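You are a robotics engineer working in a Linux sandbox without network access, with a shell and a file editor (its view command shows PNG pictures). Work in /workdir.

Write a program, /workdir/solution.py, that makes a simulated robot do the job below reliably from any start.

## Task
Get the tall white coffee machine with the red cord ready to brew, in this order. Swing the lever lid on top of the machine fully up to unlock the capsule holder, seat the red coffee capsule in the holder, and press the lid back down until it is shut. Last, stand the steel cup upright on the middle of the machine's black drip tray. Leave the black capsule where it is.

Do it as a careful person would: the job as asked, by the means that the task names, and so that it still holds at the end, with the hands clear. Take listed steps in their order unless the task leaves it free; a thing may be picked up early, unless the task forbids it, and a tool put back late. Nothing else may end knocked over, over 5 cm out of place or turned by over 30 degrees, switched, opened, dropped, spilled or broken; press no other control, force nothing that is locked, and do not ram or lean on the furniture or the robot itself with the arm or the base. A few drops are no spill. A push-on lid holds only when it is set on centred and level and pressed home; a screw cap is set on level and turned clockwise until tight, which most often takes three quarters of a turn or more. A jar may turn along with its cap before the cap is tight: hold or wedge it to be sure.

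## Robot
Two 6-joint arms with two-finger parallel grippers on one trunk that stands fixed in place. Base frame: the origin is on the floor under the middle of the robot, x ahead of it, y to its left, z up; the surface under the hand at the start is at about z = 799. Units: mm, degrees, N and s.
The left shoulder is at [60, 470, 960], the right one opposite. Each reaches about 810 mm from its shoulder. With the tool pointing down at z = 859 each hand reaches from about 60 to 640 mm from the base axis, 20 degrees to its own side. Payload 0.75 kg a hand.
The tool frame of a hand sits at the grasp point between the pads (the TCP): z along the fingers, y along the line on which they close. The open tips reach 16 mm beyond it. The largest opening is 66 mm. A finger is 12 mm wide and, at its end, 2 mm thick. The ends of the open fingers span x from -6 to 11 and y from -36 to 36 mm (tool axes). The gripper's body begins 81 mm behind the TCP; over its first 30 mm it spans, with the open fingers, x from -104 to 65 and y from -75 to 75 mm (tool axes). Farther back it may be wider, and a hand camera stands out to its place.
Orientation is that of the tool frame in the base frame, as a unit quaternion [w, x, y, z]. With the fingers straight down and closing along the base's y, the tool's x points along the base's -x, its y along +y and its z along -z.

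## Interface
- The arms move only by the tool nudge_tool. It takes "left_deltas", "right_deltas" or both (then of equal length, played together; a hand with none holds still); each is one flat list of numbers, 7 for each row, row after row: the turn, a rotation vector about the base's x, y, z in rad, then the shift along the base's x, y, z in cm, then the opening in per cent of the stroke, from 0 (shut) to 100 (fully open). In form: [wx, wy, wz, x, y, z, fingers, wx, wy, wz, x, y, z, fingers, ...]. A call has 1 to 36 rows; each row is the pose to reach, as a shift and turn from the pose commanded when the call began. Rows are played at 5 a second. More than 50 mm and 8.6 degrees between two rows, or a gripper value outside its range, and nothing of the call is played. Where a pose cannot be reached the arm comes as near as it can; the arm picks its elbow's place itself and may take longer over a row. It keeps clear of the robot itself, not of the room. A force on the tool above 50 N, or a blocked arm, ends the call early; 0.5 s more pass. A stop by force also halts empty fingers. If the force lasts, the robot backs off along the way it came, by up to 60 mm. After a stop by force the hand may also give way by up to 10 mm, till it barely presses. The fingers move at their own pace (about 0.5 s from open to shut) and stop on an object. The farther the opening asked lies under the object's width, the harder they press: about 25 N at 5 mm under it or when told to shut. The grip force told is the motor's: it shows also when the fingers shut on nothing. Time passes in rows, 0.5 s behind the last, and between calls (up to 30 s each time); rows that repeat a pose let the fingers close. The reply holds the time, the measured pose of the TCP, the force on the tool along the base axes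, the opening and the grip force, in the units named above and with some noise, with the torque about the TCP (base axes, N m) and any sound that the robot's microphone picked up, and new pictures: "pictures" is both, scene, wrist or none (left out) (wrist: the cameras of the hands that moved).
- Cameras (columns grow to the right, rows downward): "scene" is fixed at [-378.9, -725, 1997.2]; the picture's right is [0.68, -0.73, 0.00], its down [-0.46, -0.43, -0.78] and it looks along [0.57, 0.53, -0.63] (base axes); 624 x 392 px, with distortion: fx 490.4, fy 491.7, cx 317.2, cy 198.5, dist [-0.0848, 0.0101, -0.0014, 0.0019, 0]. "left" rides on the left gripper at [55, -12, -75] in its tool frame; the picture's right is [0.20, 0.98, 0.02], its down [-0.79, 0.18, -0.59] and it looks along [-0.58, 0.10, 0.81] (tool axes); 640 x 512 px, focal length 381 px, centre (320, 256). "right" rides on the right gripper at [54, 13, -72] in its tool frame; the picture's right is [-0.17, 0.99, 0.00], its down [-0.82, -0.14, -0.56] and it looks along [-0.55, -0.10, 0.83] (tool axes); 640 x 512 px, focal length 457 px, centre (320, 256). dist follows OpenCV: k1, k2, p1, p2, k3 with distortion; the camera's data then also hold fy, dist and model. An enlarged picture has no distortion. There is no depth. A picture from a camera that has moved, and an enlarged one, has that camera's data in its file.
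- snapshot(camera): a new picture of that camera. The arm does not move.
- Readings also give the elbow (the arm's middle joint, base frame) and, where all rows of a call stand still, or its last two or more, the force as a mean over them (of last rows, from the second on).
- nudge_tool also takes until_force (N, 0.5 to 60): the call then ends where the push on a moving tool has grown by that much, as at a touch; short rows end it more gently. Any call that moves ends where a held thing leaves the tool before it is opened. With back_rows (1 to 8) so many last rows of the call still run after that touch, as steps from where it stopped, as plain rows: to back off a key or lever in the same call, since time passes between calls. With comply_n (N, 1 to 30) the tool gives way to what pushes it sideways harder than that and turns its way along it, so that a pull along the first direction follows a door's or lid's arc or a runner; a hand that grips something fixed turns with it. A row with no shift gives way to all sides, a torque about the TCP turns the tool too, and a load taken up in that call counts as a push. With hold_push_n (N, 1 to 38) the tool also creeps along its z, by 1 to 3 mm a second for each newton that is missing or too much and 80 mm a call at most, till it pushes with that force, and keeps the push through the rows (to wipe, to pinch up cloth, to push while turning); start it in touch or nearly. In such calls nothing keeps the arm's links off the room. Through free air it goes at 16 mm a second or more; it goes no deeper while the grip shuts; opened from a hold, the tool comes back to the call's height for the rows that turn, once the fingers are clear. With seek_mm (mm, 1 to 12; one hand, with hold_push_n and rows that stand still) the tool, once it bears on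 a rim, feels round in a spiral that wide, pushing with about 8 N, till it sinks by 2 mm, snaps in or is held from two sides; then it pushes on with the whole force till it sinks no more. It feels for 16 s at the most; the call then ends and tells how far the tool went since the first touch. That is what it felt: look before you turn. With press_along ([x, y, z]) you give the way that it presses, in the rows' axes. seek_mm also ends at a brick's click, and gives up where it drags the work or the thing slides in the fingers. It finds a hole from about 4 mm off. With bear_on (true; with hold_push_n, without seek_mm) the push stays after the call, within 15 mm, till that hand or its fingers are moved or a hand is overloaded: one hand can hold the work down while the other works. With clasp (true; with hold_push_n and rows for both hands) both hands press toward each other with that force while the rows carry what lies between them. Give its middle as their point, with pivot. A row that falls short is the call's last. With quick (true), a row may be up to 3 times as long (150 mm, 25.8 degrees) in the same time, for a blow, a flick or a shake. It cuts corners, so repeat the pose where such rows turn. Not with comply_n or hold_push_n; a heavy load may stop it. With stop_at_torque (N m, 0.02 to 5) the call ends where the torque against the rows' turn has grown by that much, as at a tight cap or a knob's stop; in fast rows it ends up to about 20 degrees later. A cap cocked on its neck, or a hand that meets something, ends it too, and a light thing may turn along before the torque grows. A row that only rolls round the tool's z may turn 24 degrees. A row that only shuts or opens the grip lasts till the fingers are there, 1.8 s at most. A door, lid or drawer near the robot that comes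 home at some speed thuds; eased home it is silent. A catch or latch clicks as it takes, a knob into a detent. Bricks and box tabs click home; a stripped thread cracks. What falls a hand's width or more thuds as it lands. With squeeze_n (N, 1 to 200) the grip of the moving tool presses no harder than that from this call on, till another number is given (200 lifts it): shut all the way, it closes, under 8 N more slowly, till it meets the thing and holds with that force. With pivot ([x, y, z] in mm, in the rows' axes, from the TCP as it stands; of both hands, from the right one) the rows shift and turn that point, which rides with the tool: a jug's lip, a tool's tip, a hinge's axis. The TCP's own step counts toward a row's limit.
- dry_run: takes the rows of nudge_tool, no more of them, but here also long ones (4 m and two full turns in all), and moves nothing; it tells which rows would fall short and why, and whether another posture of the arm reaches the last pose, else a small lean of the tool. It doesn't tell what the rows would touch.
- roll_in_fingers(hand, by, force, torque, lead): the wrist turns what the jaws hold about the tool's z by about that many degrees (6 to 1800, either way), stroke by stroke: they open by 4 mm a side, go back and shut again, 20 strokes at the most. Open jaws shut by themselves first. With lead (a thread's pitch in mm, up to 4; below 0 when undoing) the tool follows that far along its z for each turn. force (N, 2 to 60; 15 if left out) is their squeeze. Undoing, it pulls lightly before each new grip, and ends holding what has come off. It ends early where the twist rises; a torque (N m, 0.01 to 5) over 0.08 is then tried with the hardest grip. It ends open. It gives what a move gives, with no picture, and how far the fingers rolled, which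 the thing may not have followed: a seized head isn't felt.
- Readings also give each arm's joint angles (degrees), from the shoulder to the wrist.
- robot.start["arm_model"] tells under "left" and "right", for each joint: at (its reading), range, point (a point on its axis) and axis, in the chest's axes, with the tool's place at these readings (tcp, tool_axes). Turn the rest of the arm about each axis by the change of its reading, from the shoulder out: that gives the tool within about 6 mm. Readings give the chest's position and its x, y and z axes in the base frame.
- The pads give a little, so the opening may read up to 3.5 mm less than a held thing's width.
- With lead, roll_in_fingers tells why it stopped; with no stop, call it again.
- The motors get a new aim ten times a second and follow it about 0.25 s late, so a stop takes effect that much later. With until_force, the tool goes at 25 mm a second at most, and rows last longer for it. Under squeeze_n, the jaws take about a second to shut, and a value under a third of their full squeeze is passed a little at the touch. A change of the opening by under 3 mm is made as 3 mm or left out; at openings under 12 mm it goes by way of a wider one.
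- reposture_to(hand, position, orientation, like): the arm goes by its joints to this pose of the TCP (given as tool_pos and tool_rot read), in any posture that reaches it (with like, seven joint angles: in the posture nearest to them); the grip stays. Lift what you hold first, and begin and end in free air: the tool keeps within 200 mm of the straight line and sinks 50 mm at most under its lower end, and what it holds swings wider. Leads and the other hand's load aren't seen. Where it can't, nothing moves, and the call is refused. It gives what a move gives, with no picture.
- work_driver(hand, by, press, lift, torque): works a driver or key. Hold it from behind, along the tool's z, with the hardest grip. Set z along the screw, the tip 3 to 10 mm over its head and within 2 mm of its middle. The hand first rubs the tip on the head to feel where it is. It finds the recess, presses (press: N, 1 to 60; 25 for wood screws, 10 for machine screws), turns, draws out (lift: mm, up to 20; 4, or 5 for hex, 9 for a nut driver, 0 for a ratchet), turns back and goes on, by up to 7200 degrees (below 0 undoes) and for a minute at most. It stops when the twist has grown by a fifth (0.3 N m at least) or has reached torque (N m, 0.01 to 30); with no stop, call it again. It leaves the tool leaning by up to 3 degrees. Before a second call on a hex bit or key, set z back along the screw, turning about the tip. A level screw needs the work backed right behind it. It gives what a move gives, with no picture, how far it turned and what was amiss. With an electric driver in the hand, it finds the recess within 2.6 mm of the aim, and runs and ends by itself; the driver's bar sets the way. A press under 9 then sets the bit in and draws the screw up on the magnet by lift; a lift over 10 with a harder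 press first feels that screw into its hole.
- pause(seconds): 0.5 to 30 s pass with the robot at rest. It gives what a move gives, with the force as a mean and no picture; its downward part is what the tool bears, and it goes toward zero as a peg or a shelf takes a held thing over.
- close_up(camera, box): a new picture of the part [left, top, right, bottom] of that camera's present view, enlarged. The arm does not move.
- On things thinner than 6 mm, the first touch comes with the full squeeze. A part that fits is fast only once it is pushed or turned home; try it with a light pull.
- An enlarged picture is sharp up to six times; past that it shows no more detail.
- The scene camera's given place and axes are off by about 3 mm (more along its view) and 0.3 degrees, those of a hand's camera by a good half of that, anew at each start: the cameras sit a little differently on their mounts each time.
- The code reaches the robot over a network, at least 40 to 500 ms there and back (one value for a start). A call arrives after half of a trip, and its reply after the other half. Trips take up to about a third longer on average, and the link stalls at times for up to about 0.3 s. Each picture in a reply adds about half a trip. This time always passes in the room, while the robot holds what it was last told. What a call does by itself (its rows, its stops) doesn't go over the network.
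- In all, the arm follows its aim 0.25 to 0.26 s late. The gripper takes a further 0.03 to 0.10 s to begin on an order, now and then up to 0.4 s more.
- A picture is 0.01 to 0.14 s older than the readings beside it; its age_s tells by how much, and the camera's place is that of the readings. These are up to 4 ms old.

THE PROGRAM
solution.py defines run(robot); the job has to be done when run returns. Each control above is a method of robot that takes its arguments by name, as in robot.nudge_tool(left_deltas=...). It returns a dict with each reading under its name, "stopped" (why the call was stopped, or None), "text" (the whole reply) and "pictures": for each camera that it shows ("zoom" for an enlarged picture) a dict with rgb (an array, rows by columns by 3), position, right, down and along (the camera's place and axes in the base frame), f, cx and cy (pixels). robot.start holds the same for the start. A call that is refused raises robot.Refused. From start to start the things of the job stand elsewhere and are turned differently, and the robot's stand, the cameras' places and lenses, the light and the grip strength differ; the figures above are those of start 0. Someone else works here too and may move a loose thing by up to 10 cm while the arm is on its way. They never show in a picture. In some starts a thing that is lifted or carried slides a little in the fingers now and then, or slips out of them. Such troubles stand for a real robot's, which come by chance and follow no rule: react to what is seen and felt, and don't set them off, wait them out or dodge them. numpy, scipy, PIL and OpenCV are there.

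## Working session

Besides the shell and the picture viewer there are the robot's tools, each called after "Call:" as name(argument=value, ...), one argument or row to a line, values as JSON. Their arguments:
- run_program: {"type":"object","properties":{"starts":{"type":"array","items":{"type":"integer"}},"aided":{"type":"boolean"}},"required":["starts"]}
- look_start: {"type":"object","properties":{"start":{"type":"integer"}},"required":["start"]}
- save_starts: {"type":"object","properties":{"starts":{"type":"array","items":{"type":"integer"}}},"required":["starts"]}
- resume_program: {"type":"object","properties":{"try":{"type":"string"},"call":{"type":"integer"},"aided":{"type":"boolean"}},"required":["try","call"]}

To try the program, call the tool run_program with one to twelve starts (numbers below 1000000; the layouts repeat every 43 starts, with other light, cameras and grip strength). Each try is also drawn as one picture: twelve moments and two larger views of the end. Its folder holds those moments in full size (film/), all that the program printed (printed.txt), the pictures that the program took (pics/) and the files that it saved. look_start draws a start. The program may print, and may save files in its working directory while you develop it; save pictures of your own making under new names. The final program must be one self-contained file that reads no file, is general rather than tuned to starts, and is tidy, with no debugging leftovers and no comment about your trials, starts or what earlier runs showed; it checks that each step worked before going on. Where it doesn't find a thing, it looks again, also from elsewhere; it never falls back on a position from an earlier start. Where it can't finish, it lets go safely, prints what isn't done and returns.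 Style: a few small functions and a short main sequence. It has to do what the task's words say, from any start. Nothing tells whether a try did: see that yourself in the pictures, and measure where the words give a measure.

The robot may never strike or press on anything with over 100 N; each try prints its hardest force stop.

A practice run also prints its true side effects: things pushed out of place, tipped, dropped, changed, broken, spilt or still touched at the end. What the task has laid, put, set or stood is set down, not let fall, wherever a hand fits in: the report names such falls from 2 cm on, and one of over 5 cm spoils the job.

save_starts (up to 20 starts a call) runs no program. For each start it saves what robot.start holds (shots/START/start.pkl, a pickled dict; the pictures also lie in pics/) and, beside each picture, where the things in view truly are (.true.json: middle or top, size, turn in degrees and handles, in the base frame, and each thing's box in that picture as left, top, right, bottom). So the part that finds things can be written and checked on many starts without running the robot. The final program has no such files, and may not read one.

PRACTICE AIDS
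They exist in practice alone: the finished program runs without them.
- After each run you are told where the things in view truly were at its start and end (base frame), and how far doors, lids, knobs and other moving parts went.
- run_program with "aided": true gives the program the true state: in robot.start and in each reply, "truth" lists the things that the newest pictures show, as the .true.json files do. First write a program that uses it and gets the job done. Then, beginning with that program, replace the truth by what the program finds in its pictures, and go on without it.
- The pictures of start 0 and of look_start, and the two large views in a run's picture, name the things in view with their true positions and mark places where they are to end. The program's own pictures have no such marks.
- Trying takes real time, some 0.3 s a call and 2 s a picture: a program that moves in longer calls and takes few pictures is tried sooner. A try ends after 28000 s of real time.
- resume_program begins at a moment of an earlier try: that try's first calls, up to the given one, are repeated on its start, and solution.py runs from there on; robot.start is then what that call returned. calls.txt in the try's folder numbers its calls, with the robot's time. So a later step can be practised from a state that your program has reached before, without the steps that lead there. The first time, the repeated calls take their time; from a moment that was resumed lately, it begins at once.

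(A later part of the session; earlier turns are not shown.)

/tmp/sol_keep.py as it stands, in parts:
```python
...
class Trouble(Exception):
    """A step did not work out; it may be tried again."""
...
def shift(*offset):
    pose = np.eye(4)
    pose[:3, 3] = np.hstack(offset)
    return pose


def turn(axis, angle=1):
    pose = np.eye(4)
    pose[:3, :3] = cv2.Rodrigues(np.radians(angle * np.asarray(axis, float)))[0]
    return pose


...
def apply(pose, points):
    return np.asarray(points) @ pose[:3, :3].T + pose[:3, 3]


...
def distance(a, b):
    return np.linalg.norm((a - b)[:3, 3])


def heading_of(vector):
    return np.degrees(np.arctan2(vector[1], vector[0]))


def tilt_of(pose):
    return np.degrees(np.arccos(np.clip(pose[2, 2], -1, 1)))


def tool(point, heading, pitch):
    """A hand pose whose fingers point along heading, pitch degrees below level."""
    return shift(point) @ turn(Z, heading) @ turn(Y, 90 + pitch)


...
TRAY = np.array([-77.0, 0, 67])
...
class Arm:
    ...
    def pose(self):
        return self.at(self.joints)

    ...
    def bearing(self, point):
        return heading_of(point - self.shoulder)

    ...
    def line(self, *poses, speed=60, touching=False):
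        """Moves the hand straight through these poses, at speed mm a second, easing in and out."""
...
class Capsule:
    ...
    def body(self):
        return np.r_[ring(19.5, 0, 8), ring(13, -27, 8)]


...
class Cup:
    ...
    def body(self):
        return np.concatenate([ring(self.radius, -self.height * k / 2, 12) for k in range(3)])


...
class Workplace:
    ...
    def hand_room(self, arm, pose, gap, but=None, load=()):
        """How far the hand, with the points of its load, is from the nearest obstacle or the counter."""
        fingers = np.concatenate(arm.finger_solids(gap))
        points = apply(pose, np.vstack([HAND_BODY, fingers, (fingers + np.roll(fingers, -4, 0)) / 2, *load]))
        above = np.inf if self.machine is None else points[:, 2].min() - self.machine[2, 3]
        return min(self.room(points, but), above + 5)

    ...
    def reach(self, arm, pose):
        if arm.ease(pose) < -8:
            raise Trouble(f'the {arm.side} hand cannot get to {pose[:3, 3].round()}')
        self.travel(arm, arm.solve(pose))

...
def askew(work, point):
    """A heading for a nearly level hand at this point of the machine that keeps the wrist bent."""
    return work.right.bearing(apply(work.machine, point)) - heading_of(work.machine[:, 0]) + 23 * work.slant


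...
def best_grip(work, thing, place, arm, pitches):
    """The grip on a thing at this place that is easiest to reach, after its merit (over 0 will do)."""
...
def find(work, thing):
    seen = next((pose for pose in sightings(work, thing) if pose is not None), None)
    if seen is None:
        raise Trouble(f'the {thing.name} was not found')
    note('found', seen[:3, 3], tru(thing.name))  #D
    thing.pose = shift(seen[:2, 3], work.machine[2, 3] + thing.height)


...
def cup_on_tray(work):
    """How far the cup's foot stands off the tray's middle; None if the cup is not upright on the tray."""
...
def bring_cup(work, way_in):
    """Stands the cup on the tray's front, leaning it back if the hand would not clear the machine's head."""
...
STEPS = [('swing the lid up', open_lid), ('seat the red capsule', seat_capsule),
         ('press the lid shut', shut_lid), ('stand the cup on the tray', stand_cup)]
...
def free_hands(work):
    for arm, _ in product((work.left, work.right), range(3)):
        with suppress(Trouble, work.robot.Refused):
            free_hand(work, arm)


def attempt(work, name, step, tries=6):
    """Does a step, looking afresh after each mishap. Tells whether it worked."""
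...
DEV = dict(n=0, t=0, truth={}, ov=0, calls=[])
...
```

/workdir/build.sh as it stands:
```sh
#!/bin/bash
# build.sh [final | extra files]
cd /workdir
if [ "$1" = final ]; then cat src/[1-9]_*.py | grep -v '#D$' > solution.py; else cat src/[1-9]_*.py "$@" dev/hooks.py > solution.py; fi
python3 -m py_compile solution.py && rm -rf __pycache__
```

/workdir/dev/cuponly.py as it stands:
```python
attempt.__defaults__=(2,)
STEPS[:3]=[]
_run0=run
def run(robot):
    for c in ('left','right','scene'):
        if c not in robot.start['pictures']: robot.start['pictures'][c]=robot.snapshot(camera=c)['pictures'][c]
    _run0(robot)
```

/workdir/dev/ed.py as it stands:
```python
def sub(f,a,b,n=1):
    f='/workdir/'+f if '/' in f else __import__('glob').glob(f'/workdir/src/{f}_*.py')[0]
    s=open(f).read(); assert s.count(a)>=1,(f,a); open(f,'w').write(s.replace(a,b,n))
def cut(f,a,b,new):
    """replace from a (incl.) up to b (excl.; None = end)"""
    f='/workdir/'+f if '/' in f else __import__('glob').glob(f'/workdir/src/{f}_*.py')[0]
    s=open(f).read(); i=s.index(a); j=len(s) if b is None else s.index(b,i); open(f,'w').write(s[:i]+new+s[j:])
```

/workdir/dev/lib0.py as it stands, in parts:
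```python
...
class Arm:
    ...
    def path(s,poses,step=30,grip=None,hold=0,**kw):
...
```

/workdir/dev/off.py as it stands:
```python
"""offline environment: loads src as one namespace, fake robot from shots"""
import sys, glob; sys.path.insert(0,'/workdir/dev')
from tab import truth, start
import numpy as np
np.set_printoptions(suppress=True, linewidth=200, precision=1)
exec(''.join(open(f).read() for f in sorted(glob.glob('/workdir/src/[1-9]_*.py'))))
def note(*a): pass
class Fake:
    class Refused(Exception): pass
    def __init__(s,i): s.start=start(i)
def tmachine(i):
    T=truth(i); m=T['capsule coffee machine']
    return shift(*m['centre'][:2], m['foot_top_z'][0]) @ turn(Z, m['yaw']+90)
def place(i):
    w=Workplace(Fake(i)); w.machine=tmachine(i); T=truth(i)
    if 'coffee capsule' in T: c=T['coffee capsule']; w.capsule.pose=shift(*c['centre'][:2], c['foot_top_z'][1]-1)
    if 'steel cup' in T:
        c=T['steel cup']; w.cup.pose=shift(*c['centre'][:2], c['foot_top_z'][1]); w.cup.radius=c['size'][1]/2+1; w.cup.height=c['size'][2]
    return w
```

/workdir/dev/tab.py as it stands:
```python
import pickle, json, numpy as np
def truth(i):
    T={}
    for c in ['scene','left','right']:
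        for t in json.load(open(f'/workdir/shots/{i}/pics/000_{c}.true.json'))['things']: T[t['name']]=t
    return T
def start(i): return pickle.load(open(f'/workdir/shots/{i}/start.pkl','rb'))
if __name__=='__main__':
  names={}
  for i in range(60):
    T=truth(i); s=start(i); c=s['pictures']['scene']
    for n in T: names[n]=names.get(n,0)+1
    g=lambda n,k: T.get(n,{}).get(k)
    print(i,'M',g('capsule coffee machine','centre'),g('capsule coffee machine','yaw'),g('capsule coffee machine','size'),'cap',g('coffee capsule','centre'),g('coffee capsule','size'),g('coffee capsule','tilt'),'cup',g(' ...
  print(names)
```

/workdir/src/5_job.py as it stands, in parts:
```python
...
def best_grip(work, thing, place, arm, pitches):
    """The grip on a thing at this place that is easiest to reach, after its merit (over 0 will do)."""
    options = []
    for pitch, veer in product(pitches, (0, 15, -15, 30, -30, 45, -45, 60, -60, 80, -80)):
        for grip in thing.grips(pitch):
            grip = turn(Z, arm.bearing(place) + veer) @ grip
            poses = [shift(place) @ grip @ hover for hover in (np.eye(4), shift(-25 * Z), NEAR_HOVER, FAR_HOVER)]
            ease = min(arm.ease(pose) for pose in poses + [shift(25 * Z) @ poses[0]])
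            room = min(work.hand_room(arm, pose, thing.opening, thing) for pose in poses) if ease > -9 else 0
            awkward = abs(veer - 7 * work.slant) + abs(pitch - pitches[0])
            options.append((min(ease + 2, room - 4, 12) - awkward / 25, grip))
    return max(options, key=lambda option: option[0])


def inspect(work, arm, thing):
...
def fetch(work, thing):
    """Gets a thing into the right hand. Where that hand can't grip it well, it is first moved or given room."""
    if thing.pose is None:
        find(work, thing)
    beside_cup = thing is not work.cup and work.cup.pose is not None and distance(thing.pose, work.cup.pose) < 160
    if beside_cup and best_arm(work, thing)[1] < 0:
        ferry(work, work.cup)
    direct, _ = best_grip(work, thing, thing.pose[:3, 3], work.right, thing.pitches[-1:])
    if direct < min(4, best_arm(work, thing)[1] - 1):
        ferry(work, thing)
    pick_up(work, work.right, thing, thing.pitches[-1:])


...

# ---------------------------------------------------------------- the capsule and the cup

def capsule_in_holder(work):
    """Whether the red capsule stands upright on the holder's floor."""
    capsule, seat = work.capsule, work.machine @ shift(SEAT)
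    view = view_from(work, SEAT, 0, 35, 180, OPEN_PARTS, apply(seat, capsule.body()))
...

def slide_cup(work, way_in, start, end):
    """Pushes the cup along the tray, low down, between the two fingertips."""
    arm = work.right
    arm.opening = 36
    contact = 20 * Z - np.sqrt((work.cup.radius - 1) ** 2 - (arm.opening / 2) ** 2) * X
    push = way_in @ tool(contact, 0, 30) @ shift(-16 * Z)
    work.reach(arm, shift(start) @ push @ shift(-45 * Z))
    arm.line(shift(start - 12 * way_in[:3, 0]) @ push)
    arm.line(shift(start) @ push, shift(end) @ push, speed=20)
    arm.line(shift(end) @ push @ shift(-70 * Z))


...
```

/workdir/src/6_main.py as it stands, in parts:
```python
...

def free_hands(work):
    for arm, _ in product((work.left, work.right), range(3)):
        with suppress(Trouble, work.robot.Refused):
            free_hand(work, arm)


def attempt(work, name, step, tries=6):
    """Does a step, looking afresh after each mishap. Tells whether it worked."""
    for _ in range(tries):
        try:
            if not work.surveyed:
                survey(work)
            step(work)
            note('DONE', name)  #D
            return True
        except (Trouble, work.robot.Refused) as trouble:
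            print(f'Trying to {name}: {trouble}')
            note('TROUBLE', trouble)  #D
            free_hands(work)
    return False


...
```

```bash
cd /workdir && cp -r src dev/src_before_sidepush && cat > /tmp/e1.py <<'EOF'
import sys; sys.path.insert(0,'/workdir/dev')
from ed import *
cut('5','def slide_cup(',None,'''def cradle(work, off, heading, pitch):
    """The hand pose whose two fingertips touch the cup low down, when it stands so far off the tray's middle."""
    contact = 20 * Z - np.sqrt((work.cup.radius - 1) ** 2 - (CRADLE_GAP / 2) ** 2) * X
    return shift(apply(work.machine, TRAY) + off) @ turn(Z, heading) @ tool(contact, 0, pitch) @ shift(-16 * Z)


def best_push(work, way_in, start, end):
    """The hand's poses for a push from start as nearly towards end as the machine leaves room for."""
    arm, options = work.right, []
    for pitch, veer in product((30, 20), range(-120, 121, 15)):
        heading = heading_of(way_in[:, 0]) + veer
        aside = heading_of(apply(turn(Z, -heading), end - start))
        way = turn(Z, heading + np.clip(aside, -40, 40))[:3, 0]
        first, last = (cradle(work, start + part * way, heading, pitch) for part in (0, max((end - start) @ way, 0)))
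        poses = [first @ shift(-45 * Z), shift(-12 * turn(Z, heading)[:3, 0]) @ first, first, last]
        ease = min(arm.ease(pose) for pose in poses)
        room = min(work.hand_room(arm, pose, CRADLE_GAP) for pose in poses)
        options.append((20 * min(ease + 2, room - 8, 0) - max(abs(aside), 30) - abs(veer) / 30 + pitch / 10, poses))
    return max(options, key=lambda option: option[0])[1]


def slide_cup(work, way_in, start, end):
    arm, (clear, near, first, last) = work.right, best_push(work, way_in, start, end)
    note('SLIDE', heading_of(first[:, 2]) - heading_of(work.machine[:, 0]), tilt_of(first) - 90, start, end)  #D
    arm.opening = CRADLE_GAP
    work.reach(arm, clear)
    arm.line(near)
    arm.line(first, last, speed=20)
    arm.line(last @ shift(-70 * Z))


def stand_cup(work):
    """The machine's head leaves the hand no room over the tray's middle, so the cup is slid the last bit."""
    way_in = work.machine @ shift(TRAY) @ turn(Z, askew(work, TRAY))
    off = cup_on_tray(work) if work.cup.pose is None else None
    if off is None:
        bring_cup(work, way_in)
        off = cup_on_tray(work)
    aim, bias = off, np.zeros(3)
    for short, near_enough in ((13, 8), (0, 5), (0, 8), (0, 10), (0, 10)):
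        if off is None or np.linalg.norm(off) < near_enough:
            break
        if np.linalg.norm(off - aim) < 20:
            bias += np.clip(off - aim, -8, 8)
        aim = off * min(short / np.linalg.norm(off), 0.6)
        slide_cup(work, way_in, off - bias, aim - bias)
        off = cup_on_tray(work)
    if off is None or np.linalg.norm(off) > 15:
        raise Trouble('the cup does not stand on the middle of the tray')
''')
sub('5','''# ---------------------------------------------------------------- the capsule and the cup
''','''# ---------------------------------------------------------------- the capsule and the cup

CRADLE_GAP = 36

''')
EOF
python3 /tmp/e1.py && cat > dev/t30.py <<'EOF'
from off import *
for i in [0,1,3,5,10,13,14,18,20,21,22,25,31,35,37,39,42]:
    w=place(i); w.cup.pose=None; w.capsule.pose=None
    way_in = w.machine @ shift(TRAY) @ turn(Z, askew(w, TRAY))
    s=f'{i} m{w.machine[:2,3].round()} h{heading_of(w.machine[:,0]):.0f} in{askew(w,TRAY):.0f}:'
    for a in (180,135,90,45,0,-45,-90,-135):
        off=(w.machine@turn(Z,a))[:3,0]*25
        P=best_push(w,way_in,off,0*off)
        res=off+(P[3]-P[2])[:3,3]
        s+=' | %d/%d e%.0f r%.0f >%.0f'%(heading_of(P[2][:,2])-heading_of(w.machine[:,0]),round(tilt_of(P[2])-90),min(w.right.ease(p) for p in P),min(w.hand_room(w.right,p,36) for p in P),np.linalg.norm(res))
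    print(s)
EOF
cd dev && python3 t30.py
```

```text
0 m[ 599. -215.] h2 in4: | 3/30 e19 r13 >0 | -26/30 e36 r13 >0 | -56/30 e11 r13 >0 | -56/20 e4 r12 >16 | 93/20 e21 r12 >18 | 108/20 e8 r12 >0 | 63/30 e31 r13 >0 | 48/30 e18 r13 >0
1 m[ 589. -334.] h6 in-13: | -13/30 e14 r13 >0 | -28/30 e25 r13 >0 | -73/30 e23 r9 >0 | -88/20 e-1 r12 >3 | 91/20 e19 r12 >19 | 106/20 e2 r12 >0 | 61/30 e30 r11 >0 | 31/30 e15 r13 >0
3 m[ 673. -383.] h2 in-16: | -16/30 e20 r13 >0 | -16/30 e20 r13 >0 | -61/30 e24 r13 >0 | -76/30 e2 r8 >8 | 88/20 e0 r12 >19 | 88/30 e6 r11 >3 | 73/30 e25 r13 >0 | 28/30 e19 r13 >0
5 m[ 639. -296.] h8 in-13: | -13/30 e18 r13 >0 | -28/30 e30 r13 >0 | -73/30 e12 r12 >0 | -73/20 e3 r12 >9 | 91/20 e5 r12 >19 | 91/30 e11 r9 >1 | 61/30 e36 r13 >0 | 31/30 e19 r13 >0
10 m[ 418. -871.] h-36 in9: | 8/30 e16 r13 >0 | -36/30 e16 r13 >0 | -66/30 e30 r11 >0 | -111/20 e2 r10 >0 | -96/20 e21 r9 >17 | 83/20 e1 r12 >5 | 68/30 e23 r11 >0 | 23/30 e26 r13 >0
13 m[ 430. -862.] h-30 in4: | 3/30 e14 r13 >0 | -41/30 e13 r13 >0 | -71/30 e29 r10 >0 | -101/20 e20 r12 >0 | -86/20 e28 r12 >20 | 78/20 e0 r12 >7 | 63/30 e24 r11 >0 | 18/30 e24 r13 >0
14 m[ 608. -284.] h11 in-14: | -14/30 e17 r13 >0 | -29/30 e29 r13 >0 | -59/30 e30 r10 >0 | -74/20 e12 r12 >9 | 90/20 e13 r12 >19 | 90/20 e13 r12 >2 | 60/30 e34 r10 >0 | 30/30 e18 r13 >0
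18 m[ 639. -283.] h5 in-8: | -8/30 e20 r13 >0 | -23/30 e32 r13 >0 | -68/30 e11 r9 >0 | -68/20 e2 r12 >11 | 96/20 e4 r8 >17 | 96/20 e6 r12 >0 | 66/30 e36 r9 >0 | 36/30 e19 r13 >0
20 m[ 407. -880.] h-37 in8: | 8/30 e13 r13 >0 | -36/30 e13 r13 >0 | -66/30 e28 r10 >0 | -111/20 e3 r8 >0 | -96/20 e20 r8 >17 | 83/20 e2 r12 >5 | 68/30 e24 r9 >0 | 23/30 e23 r13 >0
21 m[ 481. -787.] h-31 in16: | 15/30 e12 r13 >0 | -29/30 e13 r13 >0 | -74/30 e30 r12 >0 | -104/20 e4 r12 >0 | 90/20 e5 r12 >19 | 90/30 e8 r9 >2 | 60/30 e30 r13 >0 | 15/30 e14 r13 >0
22 m[ 494. -831.] h-31 in13: | 12/30 e15 r13 >0 | -32/30 e15 r13 >0 | -62/30 e32 r12 >0 | -92/20 e16 r12 >1 | -92/20 e16 r12 >19 | 72/20 e14 r12 >9 | 72/30 e22 r10 >0 | 27/30 e26 r13 >0
25 m[ 444. -869.] h-30 in4: | 4/30 e12 r13 >0 | -40/30 e11 r13 >0 | -70/30 e29 r13 >0 | -100/20 e16 r12 >0 | -85/20 e27 r12 >20 | 64/20 e15 r12 >13 | 64/30 e21 r13 >0 | 19/30 e24 r13 >0
31 m[ 435. -851.] h-35 in11: | 10/30 e15 r13 >0 | -34/30 e16 r13 >0 | -64/30 e29 r13 >0 | -109/20 e2 r12 >0 | -94/20 e21 r12 >18 | 85/20 e1 r12 >4 | 70/30 e23 r12 >0 | 25/30 e25 r13 >0
35 m[ 569. -278.] h3 in-2: | -2/30 e17 r13 >0 | -17/30 e27 r13 >0 | -62/30 e23 r13 >0 | -62/20 e18 r12 >13 | 87/20 e29 r12 >20 | 102/20 e19 r12 >0 | 72/30 e30 r11 >0 | 42/30 e16 r13 >0
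37 m[ 465. -825.] h-34 in15: | 14/30 e14 r13 >0 | -30/30 e15 r13 >0 | -60/30 e29 r13 >0 | -105/20 e2 r12 >0 | 89/20 e3 r12 >19 | 89/30 e6 r11 >2 | 59/30 e32 r13 >0 | 14/30 e16 r13 >0
39 m[ 478. -791.] h-30 in14: | 14/30 e13 r13 >0 | -30/30 e14 r13 >0 | -60/30 e28 r13 >0 | -105/20 e3 r12 >0 | -90/20 e21 r12 >19 | 89/30 e8 r10 >3 | 74/30 e24 r13 >0 | 29/30 e23 r13 >0
42 m[ 463. -812.] h-33 in14: | 14/30 e10 r13 >0 | -30/30 e11 r13 >0 | -60/30 e27 r12 >0 | -105/20 e4 r12 >0 | -90/20 e21 r12 >19 | 89/20 e3 r12 >2 | 74/30 e25 r9 >0 | 29/30 e21 r13 >0
```

```bash
cd /workdir && cat > dev/t31.py <<'EOF'
from off import *
for i in range(43):
    w=place(i)
    if w.cup.pose is None or w.capsule.pose is None: print(i,'missing'); continue
    d=np.linalg.norm((w.cup.pose-w.capsule.pose)[:2,3])
    if d<220:
        s=f'{i} d{d:.0f}'
        for arm in w.arms:
            m,g=best_grip(w,w.capsule,w.capsule.pose[:3,3],arm,w.capsule.pitches)
            s+=' | %s %.1f veer %.0f pitch %.0f'%(arm.side,m,heading_of(g[:,2])-arm.bearing(w.capsule.pose[:3,3]),tilt_of(g)-90)
        print(s)
EOF
cd dev && python3 t31.py > /tmp/a.txt; cat > /tmp/e2.py <<'EOF'
import sys; sys.path.insert(0,'/workdir/dev')
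from ed import *
sub('5','''            room = min(work.hand_room(arm, pose, thing.opening, thing) for pose in poses) if ease > -9 else 0
            awkward = abs(veer - 7 * work.slant) + abs(pitch - pitches[0])
            options.append((min(ease + 2, room - 4, 12) - awkward / 25, grip))
''','''            room = min(work.hand_room(arm, pose, thing.opening, thing) for pose in poses) if ease > -9 else 0
            sights = [np.linspace(place + thing.body(), apply(pose, arm.eye), 8)[1:] for pose in poses[2:]]
            in_view = work.room(np.reshape(sights, (-1, 3)), thing)
            awkward = abs(veer - 7 * work.slant) + abs(pitch - pitches[0])
            options.append((min(ease + 2, room - 4, in_view, 12) - awkward / 25, grip))
''')
sub('5','''    if thing.pose is None:
        find(work, thing)
    beside_cup''','''    if thing is not work.cup and (thing.pose is None or work.cup.pose is None):
        with suppress(Trouble):
            find(work, work.cup)
    if thing.pose is None:
        find(work, thing)
    beside_cup''')
sub('5','that is easiest to reach, after','that is easiest to reach and see, after')
sub('6','''def free_hands(work):
    for arm, _ in product((work.left, work.right), range(3)):
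        with suppress(Trouble, work.robot.Refused):''','''def free_hands(work):
    for arm, _ in product((work.left, work.right), range(3)):
        with suppress(Trouble, ValueError, work.robot.Refused):''')
sub('6','except (Trouble, work.robot.Refused)','except (Trouble, ValueError, work.robot.Refused)')
EOF
python3 /tmp/e2.py; python3 t31.py > /tmp/b.txt; cat /tmp/a.txt; diff /tmp/a.txt /tmp/b.txt
```

```text
0 d196 | right -13.0 veer 0 pitch 72 | left 11.7 veer 0 pitch 72
2 d129 | right -13.0 veer 0 pitch 72 | left 11.2 veer 0 pitch 72
3 d155 | right -13.0 veer 0 pitch 72 | left 11.2 veer 0 pitch 72
4 d137 | right -13.0 veer 0 pitch 72 | left 11.2 veer 0 pitch 72
5 d178 | right -13.0 veer 0 pitch 72 | left 11.2 veer 0 pitch 72
6 d149 | right -13.0 veer 0 pitch 72 | left 11.2 veer 0 pitch 72
7 d150 | right -13.0 veer 0 pitch 72 | left 11.7 veer 0 pitch 72
8 d155 | right 4.8 veer -15 pitch 45 | left 11.7 veer 0 pitch 72
9 d176 | right -13.0 veer 0 pitch 72 | left 11.7 veer 0 pitch 72
11 d127 | right -0.2 veer 0 pitch 45 | left 11.7 veer 0 pitch 72
12 d190 | right -13.0 veer 0 pitch 72 | left 11.7 veer 0 pitch 72
13 d208 | right 11.2 veer 0 pitch 72 | left -13.0 veer 0 pitch 72
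15 d105 | right -13.0 veer 0 pitch 72 | left 10.0 veer 30 pitch 72
17 d113 | right 10.6 veer -15 pitch 45 | left 11.2 veer 0 pitch 72
18 d119 | right -13.0 veer 0 pitch 72 | left 11.2 veer 0 pitch 72
19 d86 | right -13.0 veer 0 pitch 72 | left -8.4 veer -80 pitch 72
20 d132 | right 11.2 veer 0 pitch 72 | left -13.0 veer 0 pitch 72
21 d92 | right 10.6 veer 0 pitch 58 | left -13.0 veer 0 pitch 72
22 d141 | right 11.0 veer 0 pitch 72 | left -13.0 veer 0 pitch 72
23 d152 | right -13.0 veer 0 pitch 72 | left 10.9 veer -30 pitch 72
26 d157 | right -13.0 veer 0 pitch 72 | left 11.7 veer -15 pitch 72
28 d174 | right -13.0 veer 0 pitch 72 | left 11.2 veer 0 pitch 72
29 d117 | right -13.0 veer 0 pitch 72 | left 11.2 veer 0 pitch 72
30 d197 | right -13.0 veer 0 pitch 72 | left 11.7 veer 0 pitch 72
31 d181 | right 11.2 veer 0 pitch 72 | left -13.0 veer 0 pitch 72
32 d154 | right -13.0 veer 0 pitch 72 | left 11.2 veer 0 pitch 72
33 d196 | right -13.0 veer 0 pitch 72 | left 11.1 veer -30 pitch 72
34 d101 | right -13.0 veer 0 pitch 72 | left 8.2 veer 60 pitch 45
35 d134 | right 2.3 veer 0 pitch 45 | left 11.7 veer 0 pitch 72
37 d150 | right 11.7 veer 0 pitch 72 | left -13.0 veer -0 pitch 72
38 d179 | right 4.0 veer -15 pitch 45 | left 11.7 veer 0 pitch 72
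39 d158 | right 11.2 veer 0 pitch 72 | left -13.0 veer 0 pitch 72
41 d156 | right 8.8 veer 15 pitch 45 | left -13.0 veer 0 pitch 72
42 d84 | right -8.3 veer -60 pitch 45 | left -13.0 veer 0 pitch 72
```

```bash
cd /workdir && cat dev/kp.py; ./build.sh dev/cuponly.py; for d in runs/02[0-9]_* runs/03[0-4]_*; do grep -h inspect $d/log.txt 2>/dev/null | python3 -c "
import sys,re,numpy as np
for l in sys.stdin:
    m=re.findall(r'\[([^]]*)\]',l)
    a=np.array(m[0].split(),float)
    if 'False' in l: print('$d',l[:70].strip()); continue
    b=np.array(m[1].replace(',',' ').split(),float)
    if np.linalg.norm((a-b)[:2])>38: print('$d',l[:30],a,b)
"; done
```

```text
from off import *
import pickle
def mkview(d):
    v=View(dict(rgb=cv2.imdecode(d['rgb'],1),position=d['eye'],right=d['axes'][0],down=d['axes'][1],along=d['axes'][2],f=d['focal'][0],fy=d['focal'][1],cx=d['centre'][0]+.5,cy=d['centre'][1]+.5,dist=d['dist']))
    v.hidden=np.unpackbits(d['hidden'])[:v.hidden.size].reshape(v.hidden.shape)>0; v.img=cv2.imdecode(d['rgb'],1); return v
def kept(pat,tag):
    for f in sorted(glob.glob(f'/workdir/runs/{pat}/truth.pkl')):
        A,K=pickle.load(open(f,'rb'))
        for n,t,a in K or []:
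            if t==tag: yield f.split('/')[-2],n,(A or {}).get(n,[]),[mkview(x) if isinstance(x,dict) else x for x in a]
def draw(v,pose,parts,text='',col=(0,255,0),im=None):
    im=np.ascontiguousarray(v.img.copy()) if im is None else im
    if pose is not None:
        for u in v.pixels(contour(v,pose,parts)[0]): cv2.circle(im,tuple(u.round().astype(int)),1,col,-1)
    cv2.putText(im,text,(5,500),0,.8,(255,255,0),2); return im
def mont(ims,cols,out='m1.png',k=1):
    ims=[cv2.resize(i,None,fx=k,fy=k,interpolation=cv2.INTER_AREA) for i in ims]; h=max(i.shape[0] for i in ims); w=max(i.shape[1] for i in ims)
    M=np.zeros((h*-(-len(ims)//cols),w*cols,3),'u1')
    for j,i in enumerate(ims): M[j//cols*h:j//cols*h+i.shape[0],j%cols*w:j%cols*w+i.shape[1]]=i
    cv2.imwrite('/workdir/dev/'+out,M[...,::-1])
runs/020_start0 116 inspect steel cup [414.4 546.4 880.5] False c=[454 456 839] t=0 a=
runs/021_start17 113 inspect steel cup [365.9 -0.8 888.2] False c=[345 -93 844] t=0 a=1
runs/021_start29 140 inspect steel cup [456.2 -10.3 890 ] False c=[407 -31 846] t=0 a=1
runs/021_start3 132 inspect steel cup [490.1 -25.1 877.3] False c=[476 -105 839] t=0 a
runs/022_start1 108 inspect steel cup [369.4 -5.8 881.6] False c=[359 91 839] t=0 a=10
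runs/027_start153 140 inspect steel cup [386 -47 [386.  -47.3 906.9] [436.1 -74.8 887.4]
runs/031_start41 48 inspect steel cup [823.9 -179.9 886.1] False c=[846 -103 837] t=0 a
runs/032_start304 118 inspect steel cup [569.7 284.6 873.9] False
runs/032_start307 122 inspect steel cup [488.5 350.6 874.5] False
runs/032_start310 135 inspect steel cup [330.9 373.2 874.1] False
runs/032_start311 89 inspect steel cup [704.8 -213 886.9] False
runs/033_start314 92 inspect steel cup [821.5 -3 [ 821.5 -318.7  882.2] [ 774.9 -325.3  878.5]
runs/034_start363 37 inspect steel cup [315.6 266.7 893.6] False
runs/034_start363 41 inspect red capsule [398.5 204.7 831.2] False
runs/034_start363 84 inspect red capsule [407 202.4 832.3] False
runs/034_start363 119 inspect red capsule [408.7 204.8 832.3] False
```

Call:
resume_program(
  try="034_start362",
  call=175,
  aided=true,
)

```text
start 362: the program ran to its end; ended at 417 s after 49 calls; force stops 0; side effects: none; picture: runs/036_start362/film.png
truly, at the start (base frame, mm): capsule lid middle [594.0, -287.0, 1144.0], turned to -0.0 degrees (shut 0.0, open 100.0); coffee capsule middle [481.0, 186.0, 814.0], turned 175.0 degrees; steel cup middle [447.0, 300.0, 838.0], turned 25.0 degrees; long coffee key middle [524.0, -311.0, 1043.0], slid to -0.0 (shut 0.0, open 2.0); espresso key middle [521.0, -275.0, 1043.0], slid to -0.0 (shut 0.0, open 2.0); television power key middle [637.0, -681.0, 1065.0], slid to -0.0 (shut 0.0, open 2.0); capsule coffee machine middle [639.0, -283.0, 962.0], turned -85.0 degrees
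truly, at the end (base frame, mm): capsule lid middle [594.0, -286.0, 1144.0], turned to -0.0 degrees (shut 0.0, open 100.0); steel cup middle [556.0, -290.0, 905.0], turned -18.0 degrees; long coffee key middle [524.0, -311.0, 1043.0], slid to -0.0 (shut 0.0, open 2.0); espresso key middle [521.0, -275.0, 1043.0], slid to -0.0 (shut 0.0, open 2.0); long spoon middle [388.0, 824.0, 802.0], turned 177.0 degrees
truly, parts that move: capsule lid turns from 0 (shut) to 100 (open) degrees: -0 at the start, -0 to -0 on the way, -0 at the end; long coffee key slides from 0 (shut) to 2 (open) mm: -0 at the start, -0 to -0 on the way, -0 at the end; espresso key slides from 0 (shut) to 2 (open) mm: -0 at the start, -0 to -0 on the way, -0 at the end; television power key slides from 0 (shut) to 2 (open) mm: -0 at the start, -0 to -0 on the way, -0 at the end
The machine is ready to brew.
```

```bash
cd /workdir && ./lg 362 'cup on tray' -m | grep -v -e correct -e ' sight' | cut -c1-170
```

```text
== /workdir/runs/036_start362
28 cup on tray [9.6 -26.4 67.2] 1.2 c=[562 -312 905] t=0 a=28 t=[563 -289 867] a=28
28 SLIDE 80.9 30.0 [12.1 -25.4 0 ] [5.6 -11.7 0 ]
28  travel right [(0, 5)] -0.55
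29   mv r 21 [394.8 -368.8 1038.6] e [-0 -0.2 8.9] q [-11 0 116 60 85 -120] F [1 2 4] 35.7
30   mv r 10 [571.4 -402.2 927.3] e [0.3 -1.9 11.5] q [-11 41 75 60 85 -121] F [-16 2 3] 35.7
31   mv r 7 [573.9 -372.9 904.2] e [1.1 0.5 10.9] q [-7 42 76 62 81 -122] F [2 -1 5] 35.7
32   mv r 11 [565 -347.2 902.6] e [-2.1 0.5 9.3] q [-4 40 80 63 78 -123] F [19 -2 -6] 35.7
33   mv r 9 [565.5 -410.7 941.2] e [2.3 -2.5 12.9] q [-12 39 76 59 86 -120] F [0 1 -7] 35.7
33  travel right [(6, 0)] -12.7
34   mv r 14 [292.1 -355.8 1060.3] e [-1 -1.8 9.8] q [-12 -20 133 59 89 -119] F [12 0 0] 65.5
35   mv r 22 [414.2 -291.8 1072.4] e [0.5 -0.7 11.7] q [33 -6 99 -12 67 26] F [-8 -8 -4] 65.5
37 cup on tray [13.8 -11 65.9] 0.96 c=[564 -297 905] t=0 a=37 t=[563 -289 867] a=37
37 SLIDE 95.9 20.0 [6.8 -11.7 0 ] [-8 -2.1 0 ]
37  travel right [(0, 5)] 25.2
38   mv r 27 [367.2 -354.5 1111.9] e [0.2 -0.1 9 ] q [-9 0 107 64 104 -119] F [1 1 4] 35.7
39   mv r 13 [588.1 -391.9 917.2] e [0.4 -2.1 11 ] q [-9 59 48 64 104 -119] F [-23 3 3] 35.7
40   mv r 7 [582.3 -362.1 899.9] e [0.5 -2 9.1] q [-7 58 54 64 100 -121] F [26 -4 -7] 35.7
41   mv r 12 [566.1 -337.4 902.3] e [0.3 -0.2 11.5] q [-4 53 62 65 96 -124] F [24 -3 -7] 35.7
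42   mv r 9 [579.4 -403.4 928.7] e [0.9 -1.6 14 ] q [-11 56 51 63 105 -119] F [-23 5 3] 35.7
42  travel right [(8, 0)] 3.9
43   mv r 20 [159.6 -326.6 1095.2] e [-1 -1.9 9.7] q [-11 -40 146 64 108 -118] F [9 0 3] 65.5
44   mv r 27 [413.7 -292 1072.3] e [-0 -1 11.6] q [33 -6 99 -12 67 26] F [-9 -8 -5] 65.5
46 cup on tray [4.1 -2.7 67.6] 0.87 c=[556 -290 905] t=0 a=46 t=[563 -289 867] a=45
46 DONE stand the cup on the tray
46  travel left [(0, 0)] -3.2
46  travel left [(0, 0)] -3.2
46  travel left [(0, 0)] -3.2
46  travel right [(0, 0)] -13.4
47   mv r 13 [194.4 -480.2 1015.1] e [-0.8 -1.2 11.7] q [-3 -63 145 2 77 -3] F [9 2 4] 65.5
47  travel right [(0, 0)] -13.4
48   mv r 1 [193.3 -479.9 1012.2] e [-1.8 -0.9 8.8] q [-3 -63 146 2 77 -3] F [1 -1 7] 65.5
48  travel right [(0, 0)] -13.4
49   mv r 1 [194.1 -480.4 1011.8] e [-0.9 -1.5 8.5] q [-2 -63 146 1 76 -2] F [-4 -2 5] 65.5
49 END t 417.2
```

View /workdir/runs/036_start362/film.png

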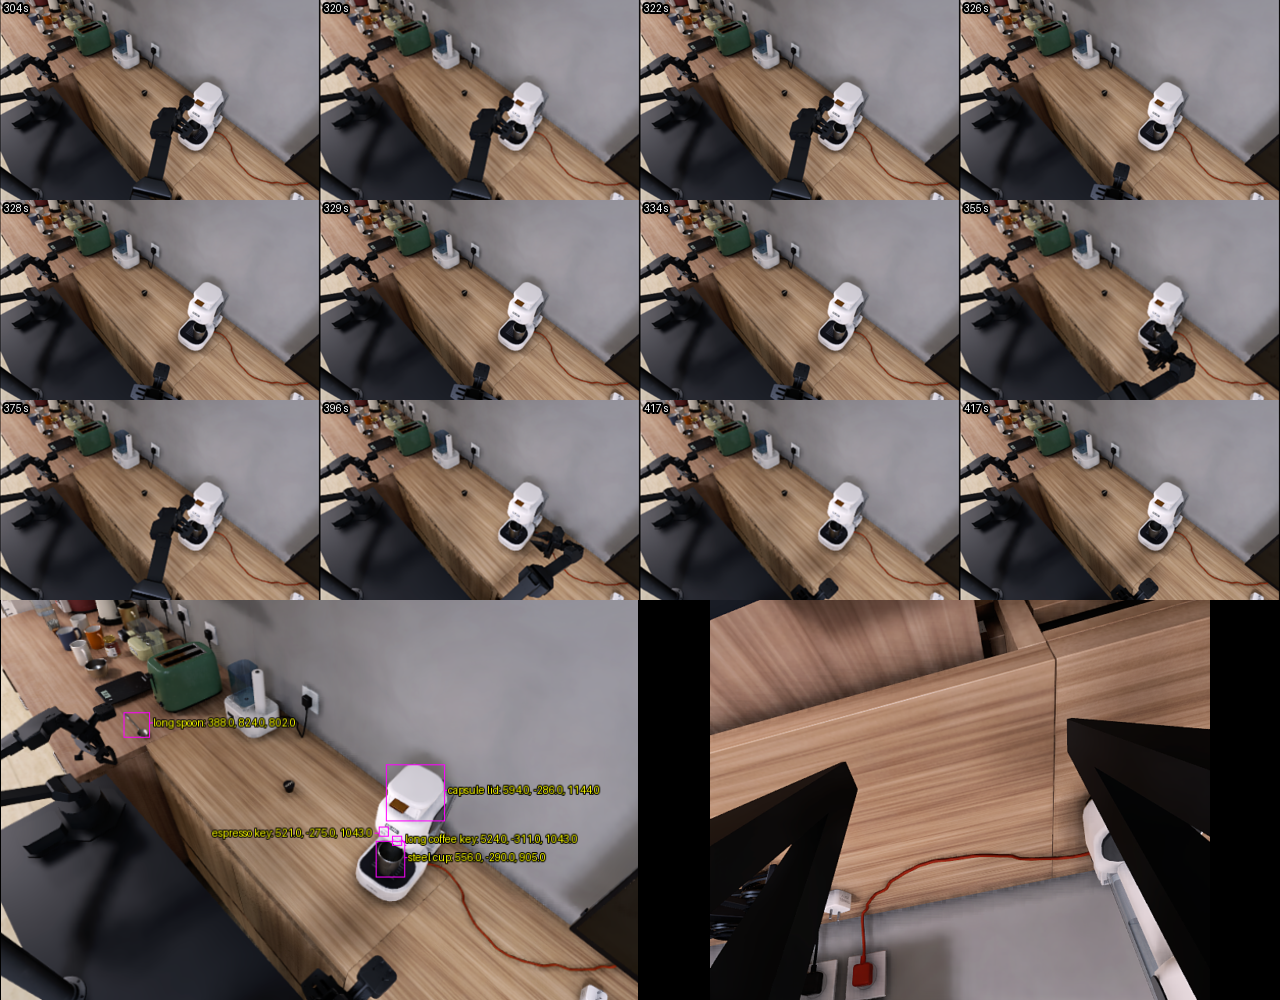

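```bash
cd /workdir && cat > /tmp/e3.py <<'EOF'
import sys; sys.path.insert(0,'/workdir/dev')
from ed import *
sub('5','''        poses = [first @ shift(-45 * Z), shift(-12 * turn(Z, heading)[:3, 0]) @ first, first, last]
''','''        poses = [first @ shift(-(45 + abs(veer) / 3) * Z), shift(-12 * turn(Z, heading)[:3, 0]) @ first, first, last]
''')
sub('5','''    arm.line(last @ shift(-70 * Z))
''','''    arm.line(last @ shift(-(25 + distance(first, clear)) * Z))
''')
EOF
python3 /tmp/e3.py; cat > dev/pushtest.py <<'EOF'
attempt.__defaults__=(2,)
def upset(a):
    def step(work):
        off = cup_on_tray(work)
        c = DEV['truth']['steel cup'][0]; work.cup.radius = c['size'][1] / 2 + 1; work.cup.height = c['size'][2]
        way_in = work.machine @ shift(TRAY) @ turn(Z, askew(work, TRAY))
        off = cup_on_tray(work)
        note('UPSET', a)
        slide_cup(work, way_in, off, (work.machine @ turn(Z, a))[:3, 0] * 24)
    return step
STEPS[:]=[s for a in (90, 0, 45, -45) for s in (('upset', upset(a)), STEPS[-1])]
_run0=run
def run(robot):
    for c in ('left','right','scene'):
        if c not in robot.start['pictures']: robot.start['pictures'][c]=robot.snapshot(camera=c)['pictures'][c]
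    _run0(robot)
EOF
./build.sh dev/pushtest.py; tail -n 1 runs/034_start357/calls.txt runs/034_start358/calls.txt
```

```text
==> runs/034_start357/calls.txt <==
135 245.3 s nudge_tool

==> runs/034_start358/calls.txt <==
177 310.1 s nudge_tool
```

Call:
resume_program(
  try="034_start357",
  call=135,
  aided=true,
)

```text
start 357: the program ran to its end; ended at 767 s after 188 calls; force stops 0; side effects: none; picture: runs/037_start357/film.png
truly, at the start (base frame, mm): capsule lid middle [391.0, -838.0, 1143.0], turned to -0.0 degrees (shut 0.0, open 100.0); coffee capsule middle [549.0, -332.0, 813.0], turned 52.0 degrees; capsule holder top [386.0, -836.0, 1104.0], turned -120.0 degrees; steel cup middle [750.0, -279.0, 839.0], turned -139.0 degrees; coffee machine drip tray top [363.0, -823.0, 866.0], turned -120.0 degrees; long coffee key middle [319.0, -818.0, 1042.0], slid to -0.0 (shut 0.0, open 2.0); espresso key middle [337.0, -787.0, 1042.0], slid to -0.0 (shut 0.0, open 2.0); capsule coffee machine middle [430.0, -862.0, 961.0], turned -120.0 degrees
truly, at the end (base frame, mm): capsule lid middle [390.0, -839.0, 1143.0], turned to -0.0 degrees (shut 0.0, open 100.0); steel cup middle [364.0, -832.0, 906.0], turned 171.0 degrees; coffee machine drip tray top [363.0, -824.0, 866.0], turned -120.0 degrees
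truly, parts that move: capsule lid turns from 0 (shut) to 100 (open) degrees: -0 at the start, -0 to 100 on the way, -0 at the end; long coffee key slides from 0 (shut) to 2 (open) mm: -0 at the start, -0 to -0 on the way, -0 at the end; espresso key slides from 0 (shut) to 2 (open) mm: -0 at the start, -0 to -0 on the way, -0 at the end; humidifier mist dial turns from 0 (shut) to 120 (open) degrees: 0 at the start, 0 to 0 on the way, 0 at the end; long counter near door turns from 0 (shut) to 100 (open) degrees: 0 at the start, 0 to 0 on the way, 0 at the end; long counter far door turns from 0 (shut) to 100 (open) degrees: 0 at the start, 0 to 0 on the way, 0 at the end; toaster lever slides from 0 (shut) to 76 (open) mm: -0 at the start, -0 to -0 on the way, -0 at the end
Trying to stand the cup on the tray: the steel cup does not stand where it was expected
The machine is ready to brew.
```

Call:
resume_program(
  try="034_start358",
  call=177,
  aided=true,
)

```text
start 358: the program ran to its end; ended at 703 s after 152 calls; force stops 0; side effects: none; picture: runs/038_start358/film.png
truly, at the start (base frame, mm): capsule lid middle [564.0, -292.0, 1147.0], turned to -0.0 degrees (shut 0.0, open 100.0); coffee capsule middle [322.0, 160.0, 816.0], turned 130.0 degrees; capsule holder top [559.0, -293.0, 1107.0], turned -79.0 degrees; steel cup middle [291.0, 420.0, 845.0], turned 150.0 degrees; coffee machine drip tray top [533.0, -298.0, 869.0], turned -79.0 degrees; humidifier tank middle [625.0, 550.0, 957.0], turned -87.0 degrees; humidifier mist dial middle [544.0, 491.0, 844.0], turned to 0.0 degrees (shut 0.0, open 120.0); capsule coffee machine middle [608.0, -284.0, 965.0], turned -79.0 degrees; television power key middle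 [648.0, -679.0, 1067.0], slid to -0.0 (shut 0.0, open 2.0); humidifier middle [626.0, 520.0, 927.0], turned -87.0 degrees
truly, at the end (base frame, mm): capsule lid middle [564.0, -291.0, 1147.0], turned to -0.0 degrees (shut 0.0, open 100.0); capsule holder top [559.0, -293.0, 1107.0], turned -79.0 degrees; steel cup middle [556.0, -294.0, 912.0], turned -153.0 degrees; coffee machine drip tray top [533.0, -298.0, 869.0], turned -79.0 degrees; long spoon middle [242.0, 791.0, 805.0], turned -177.0 degrees; humidifier mist dial middle [544.0, 491.0, 844.0], turned to 0.0 degrees (shut 0.0, open 120.0); toaster browning dial middle [369.0, 797.0, 840.0], turned to 100.0 degrees (shut 0.0, open 250.0); humidifier tank middle [625.0, 550.0, 957.0], turned -87.0 degrees
truly, parts that move: capsule lid turns from 0 (shut) to 100 (open) degrees: -0 at the start, -0 to 100 on the way, -0 at the end; humidifier mist dial turns from 0 (shut) to 120 (open) degrees: 0 at the start, 0 to 0 on the way, 0 at the end; television power key slides from 0 (shut) to 2 (open) mm: -0 at the start, -0 to -0 on the way, -0 at the end; toaster browning dial turns from 0 (shut) to 250 (open) degrees: 100 at the start, 100 to 100 on the way, 100 at the end; toaster cancel button slides from 0 (shut) to 2 (open) mm: -0 at the start, -0 to -0 on the way, -0 at the end; espresso key slides from 0 (shut) to 2 (open) mm: -0 at the start, -0 to -0 on the way, -0 at the end; long coffee key slides from 0 (shut) to 2 (open) mm: -0 at the start, -0 to -0 on the way, -0 at the end
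Trying to stand the cup on the tray: the steel cup does not stand where it was expected
Trying to stand the cup on the tray: the cup does not stand on the middle of the tray
Trying to stand the cup on the tray: the cup does not stand on the middle of the tray
Not done: stand the cup on the tray, upset, stand the cup on the tray, upset, stand the cup on the tray
```

```bash
cd /workdir && for s in 357 358; do ./lg $s UPSET -m | grep -e UPSET -e 'cup on' -e SLIDE -e TROUBLE -e PICK -e 'travel.* [0-9.]*$' | sed 's/ a=[0-9]*//g' | cut -c1-120; done; grep spot runs/037_start357/log.txt runs/038_start358/log.txt
```

```text
25 UPSET 90
25 SLIDE 48.1 20.0 [-0.1 0.9 0 ] [11.5 21.1 0 ]
30 PICK right steel cup -15.9 80.0 45.0
33 TROUBLE the steel cup does not stand where it was expected
38 cup on tray [2.6 19.4 80.3] 0.17 c=[375 -807 906] t=0 t=[363 -824 866]
38 SLIDE -71.9 30.0 [11.6 15.7 0 ] [6.9 9.4 0 ]
47 cup on tray [1.2 15.3 80.8] 0.5 c=[373 -811 906] t=0 t=[363 -824 866]
47 SLIDE -71.9 20.0 [6.9 9.4 0 ] [-1.5 -3.4 0 ]
56 cup on tray [0.6 -0.1 79.6] 0.21 c=[363 -823 906] t=0 t=[363 -824 866]
56 DONE stand the cup on the tray
58 cup on tray [0.4 0.1 79.7] 0.17 c=[363 -823 906] t=0 t=[363 -824 866]
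60 cup on tray [0.1 0.1 79.8] 0.19 c=[363 -823 906] t=0 t=[363 -824 866]
60 UPSET 0
60 SLIDE 3.1 20.0 [0.2 0.1 0 ] [21.1 -11.5 0 ]
69 cup on tray [23.8 -3.9 78.4] 0.77 c=[380 -837 906] t=0 t=[363 -824 866]
69 SLIDE 78.1 20.0 [19 -14.9 0 ] [10.2 -8 0 ]
69  travel right [(0, 9)] 40.4
74  travel right [(8, 0)] 23.8
78 cup on tray [23.6 -2 78 ] 0.56 c=[381 -835 906] t=0 t=[363 -824 866]
78 SLIDE -101.9 20.0 [11.7 -8 0 ] [-8 5.1 0 ]
78  travel right [(0, 8)] 19.1
83  travel right [(6, 0)] 1.2
87 cup on tray [19.7 -15.4 78.5] 1.2 c=[371 -845 906] t=0 t=[363 -824 866]
87 SLIDE 78.1 20.0 [1.9 -17.8 0 ] [-8 5.1 0 ]
87  travel right [(0, 9)] 29.0
92  travel right [(8, 0)] 6.8
96 cup on tray [11.1 5.5 79.7] 0.3 c=[375 -824 906] t=0 t=[363 -824 866]
96 SLIDE -116.9 20.0 [-3.6 5.1 0 ] [-16 5.6 0 ]
96  travel right [(0, 5)] 25.5
101  travel right [(8, 0)] 2.0
105 cup on tray [3.8 -13.1 79.3] 0.42 c=[359 -835 906] t=0 t=[363 -824 866]
105 SLIDE 78.1 20.0 [-16 0.3 0 ] [-13 13.6 0 ]
105  travel right [(0, 5)] 17.7
115 cup on tray [8.7 1.9 79.2] 0.51 c=[371 -825 906] t=0 t=[363 -824 866]
115 DONE stand the cup on the tray
117 cup on tray [8.9 1.9 79 ] 0.54 c=[371 -825 906] t=0 t=[363 -824 866]
119 cup on tray [8.5 2 79.3] 0.48 c=[371 -825 906] t=0 t=[363 -824 866]
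119 UPSET 45
119 SLIDE 33.1 20.0 [8.5 -2.3 0 ] [23 6.7 0 ]
128 cup on tray [15.9 11.5 79.3] 0.68 c=[382 -821 906] t=0 t=[363 -824 866]
128 SLIDE -101.9 30.0 [19.5 2.4 0 ] [11.7 1.5 0 ]
128  travel right [(0, 8)] 11.5
137 cup on tray [11.8 9.3 80.1] 0.23 c=[378 -821 906] t=0 t=[363 -824 866]
137 SLIDE -101.9 20.0 [11.7 1.5 0 ] [-3.1 -1 0 ]
137  travel right [(1, 8)] 11.2
147 cup on tray [2.1 0.3 79.1] 0.23 c=[364 -823 906] t=0 t=[363 -824 866]
147 DONE stand the cup on the tray
149 cup on tray [1.8 0.3 79.4] 0.12 c=[364 -823 906] t=0 t=[363 -824 866]
151 cup on tray [2 0.2 79.2] 0.21 c=[364 -823 906] t=0 t=[363 -824 866]
151 UPSET -45
151 SLIDE -56.9 20.0 [1.9 -0.7 0 ] [6.7 -23 0 ]
160 cup on tray [18.8 -13.5 78.1] 0.53 c=[371 -842 906] t=0 t=[363 -824 866]
160 SLIDE 78.1 30.0 [10 -20.9 0 ] [5.6 -11.7 0 ]
160  travel right [(4, 0)] 35.0
165  travel right [(6, 0)] 14.5
169 cup on tray [17.2 -9.4 78.8] 0.22 c=[372 -839 906] t=0 t=[363 -824 866]
169 SLIDE 78.1 20.0 [5.6 -11.7 0 ] [-5 4.7 0 ]
169  travel right [(0, 9)] 32.8
174  travel right [(8, 0)] 9.6
178 cup on tray [9.5 5.3 79.2] 0.1 c=[373 -822 906] t=0 t=[363 -824 866]
178 SLIDE -101.9 20.0 [-2.1 4.7 0 ] [-13 4.7 0 ]
178  travel right [(0, 6)] 7.8
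187 cup on tray [5.6 -7.1 79.7] 0.47 c=[364 -832 906] t=0 t=[363 -824 866]
187 DONE stand the cup on the tray
26 UPSET 90
26 SLIDE -13.5 30.0 [-3.1 1.7 0 ] [-4.7 23.5 0 ]
31 PICK right steel cup -7.0 45.0 45.0
35 TROUBLE the steel cup does not stand where it was expected
39 cup on tray [3.6 5.9 88.1] 0.15 c=[539 -290 912] t=0 t=[533 -298 869]
39 DONE stand the cup on the tray
41 cup on tray [3.5 6 88.2] 0.16 c=[539 -290 912] t=0 t=[533 -298 869]
43 cup on tray [4 5.9 87.9] 0.27 c=[539 -290 912] t=0 t=[533 -298 869]
43 UPSET 0
43 SLIDE -13.5 20.0 [2.7 6.6 0 ] [23.5 4.7 0 ]
52 cup on tray [20.7 4.9 86.3] 0.59 c=[553 -288 912] t=0 t=[533 -298 869]
52 SLIDE -73.5 20.0 [19.3 8.9 0 ] [11.6 5.3 0 ]
52  travel right [(9, 1)] 23.3
58  travel right [(6, 0)] 3.4
62 cup on tray [21.5 4.1 85.5] 0.62 c=[553 -289 912] t=0 t=[533 -298 869]
62 SLIDE -73.5 20.0 [12.2 5.3 0 ] [-8 -2.9 0 ]
62  travel right [(9, 1)] 23.7
68  travel right [(6, 0)] 1.1
72 cup on tray [21.8 -2.8 85.7] 0.55 c=[555 -296 912] t=0 t=[533 -298 869]
72 SLIDE 91.5 20.0 [13.9 -1.3 0 ] [-8 -2.9 0 ]
72  travel right [(0, 8)] 13.3
81 cup on tray [17.9 15 86.9] 0.53 c=[550 -279 912] t=0 t=[533 -298 869]
81 SLIDE -73.5 20.0 [6.6 15.3 0 ] [-8 -2.9 0 ]
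81  travel right [(0, 5)] 16.7
90 cup on tray [21 1.9 85.9] 0.61 c=[554 -291 912] t=0 t=[533 -298 869]
90 SLIDE 91.5 20.0 [12.2 3 0 ] [-8 -2.9 0 ]
90  travel right [(0, 8)] 17.1
99 cup on tray [16.1 16.5 87.4] 0.17 c=[548 -278 912] t=0 t=[533 -298 869]
99 TROUBLE the cup does not stand on the middle of the tray
103 cup on tray [16.9 16.3 86.8] 0.57 c=[548 -278 912] t=0 t=[533 -298 869]
103 SLIDE -73.5 30.0 [13.4 19.3 0 ] [7.4 10.7 0 ]
103  travel right [(4, 1)] 16.2
114 cup on tray [8.9 13.9 91.4] 1.4 c=[548 -281 912] t=0 t=[533 -298 869]
114 SLIDE -73.5 20.0 [7.4 10.7 0 ] [1.4 -4.7 0 ]
114  travel right [(0, 5)] 19.3
123 cup on tray [18.7 -0.1 86.5] 0.57 c=[553 -294 912] t=0 t=[533 -298 869]
123 SLIDE 91.5 20.0 [11.7 -4.7 0 ] [-6.6 -8.2 0 ]
123  travel right [(0, 8)] 10.1
132 cup on tray [15 10 87.8] 0.38 c=[549 -284 912] t=0 t=[533 -298 869]
132 SLIDE -73.5 20.0 [-1.8 -3.4 0 ] [-14.6 -16.2 0 ]
132  travel right [(0, 5)] 13.3
141 cup on tray [21.2 -5.3 86 ] 0.5 c=[555 -298 912] t=0 t=[533 -298 869]
141 SLIDE 91.5 30.0 [7.3 -17.3 0 ] [-14.6 -16.2 0 ]
141  travel right [(1, 5)] 3.0
151 cup on tray [23.5 -1.1 85.5] 0.79 c=[556 -294 912] t=0 t=[533 -298 869]
151 TROUBLE the cup does not stand on the middle of the tray
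runs/037_start357/log.txt:10 spot steel cup [354.3 -902.1 878.8] stretch% 104.8
runs/037_start357/log.txt:14 spot black capsule [643 -490.2 825.8] stretch% 98.6
runs/038_start358/log.txt:11 spot steel cup [541.2 -373.8 884.8] stretch% 102.3
runs/038_start358/log.txt:15 spot black capsule [527.8 140.2 831.8] stretch% 98.2
```

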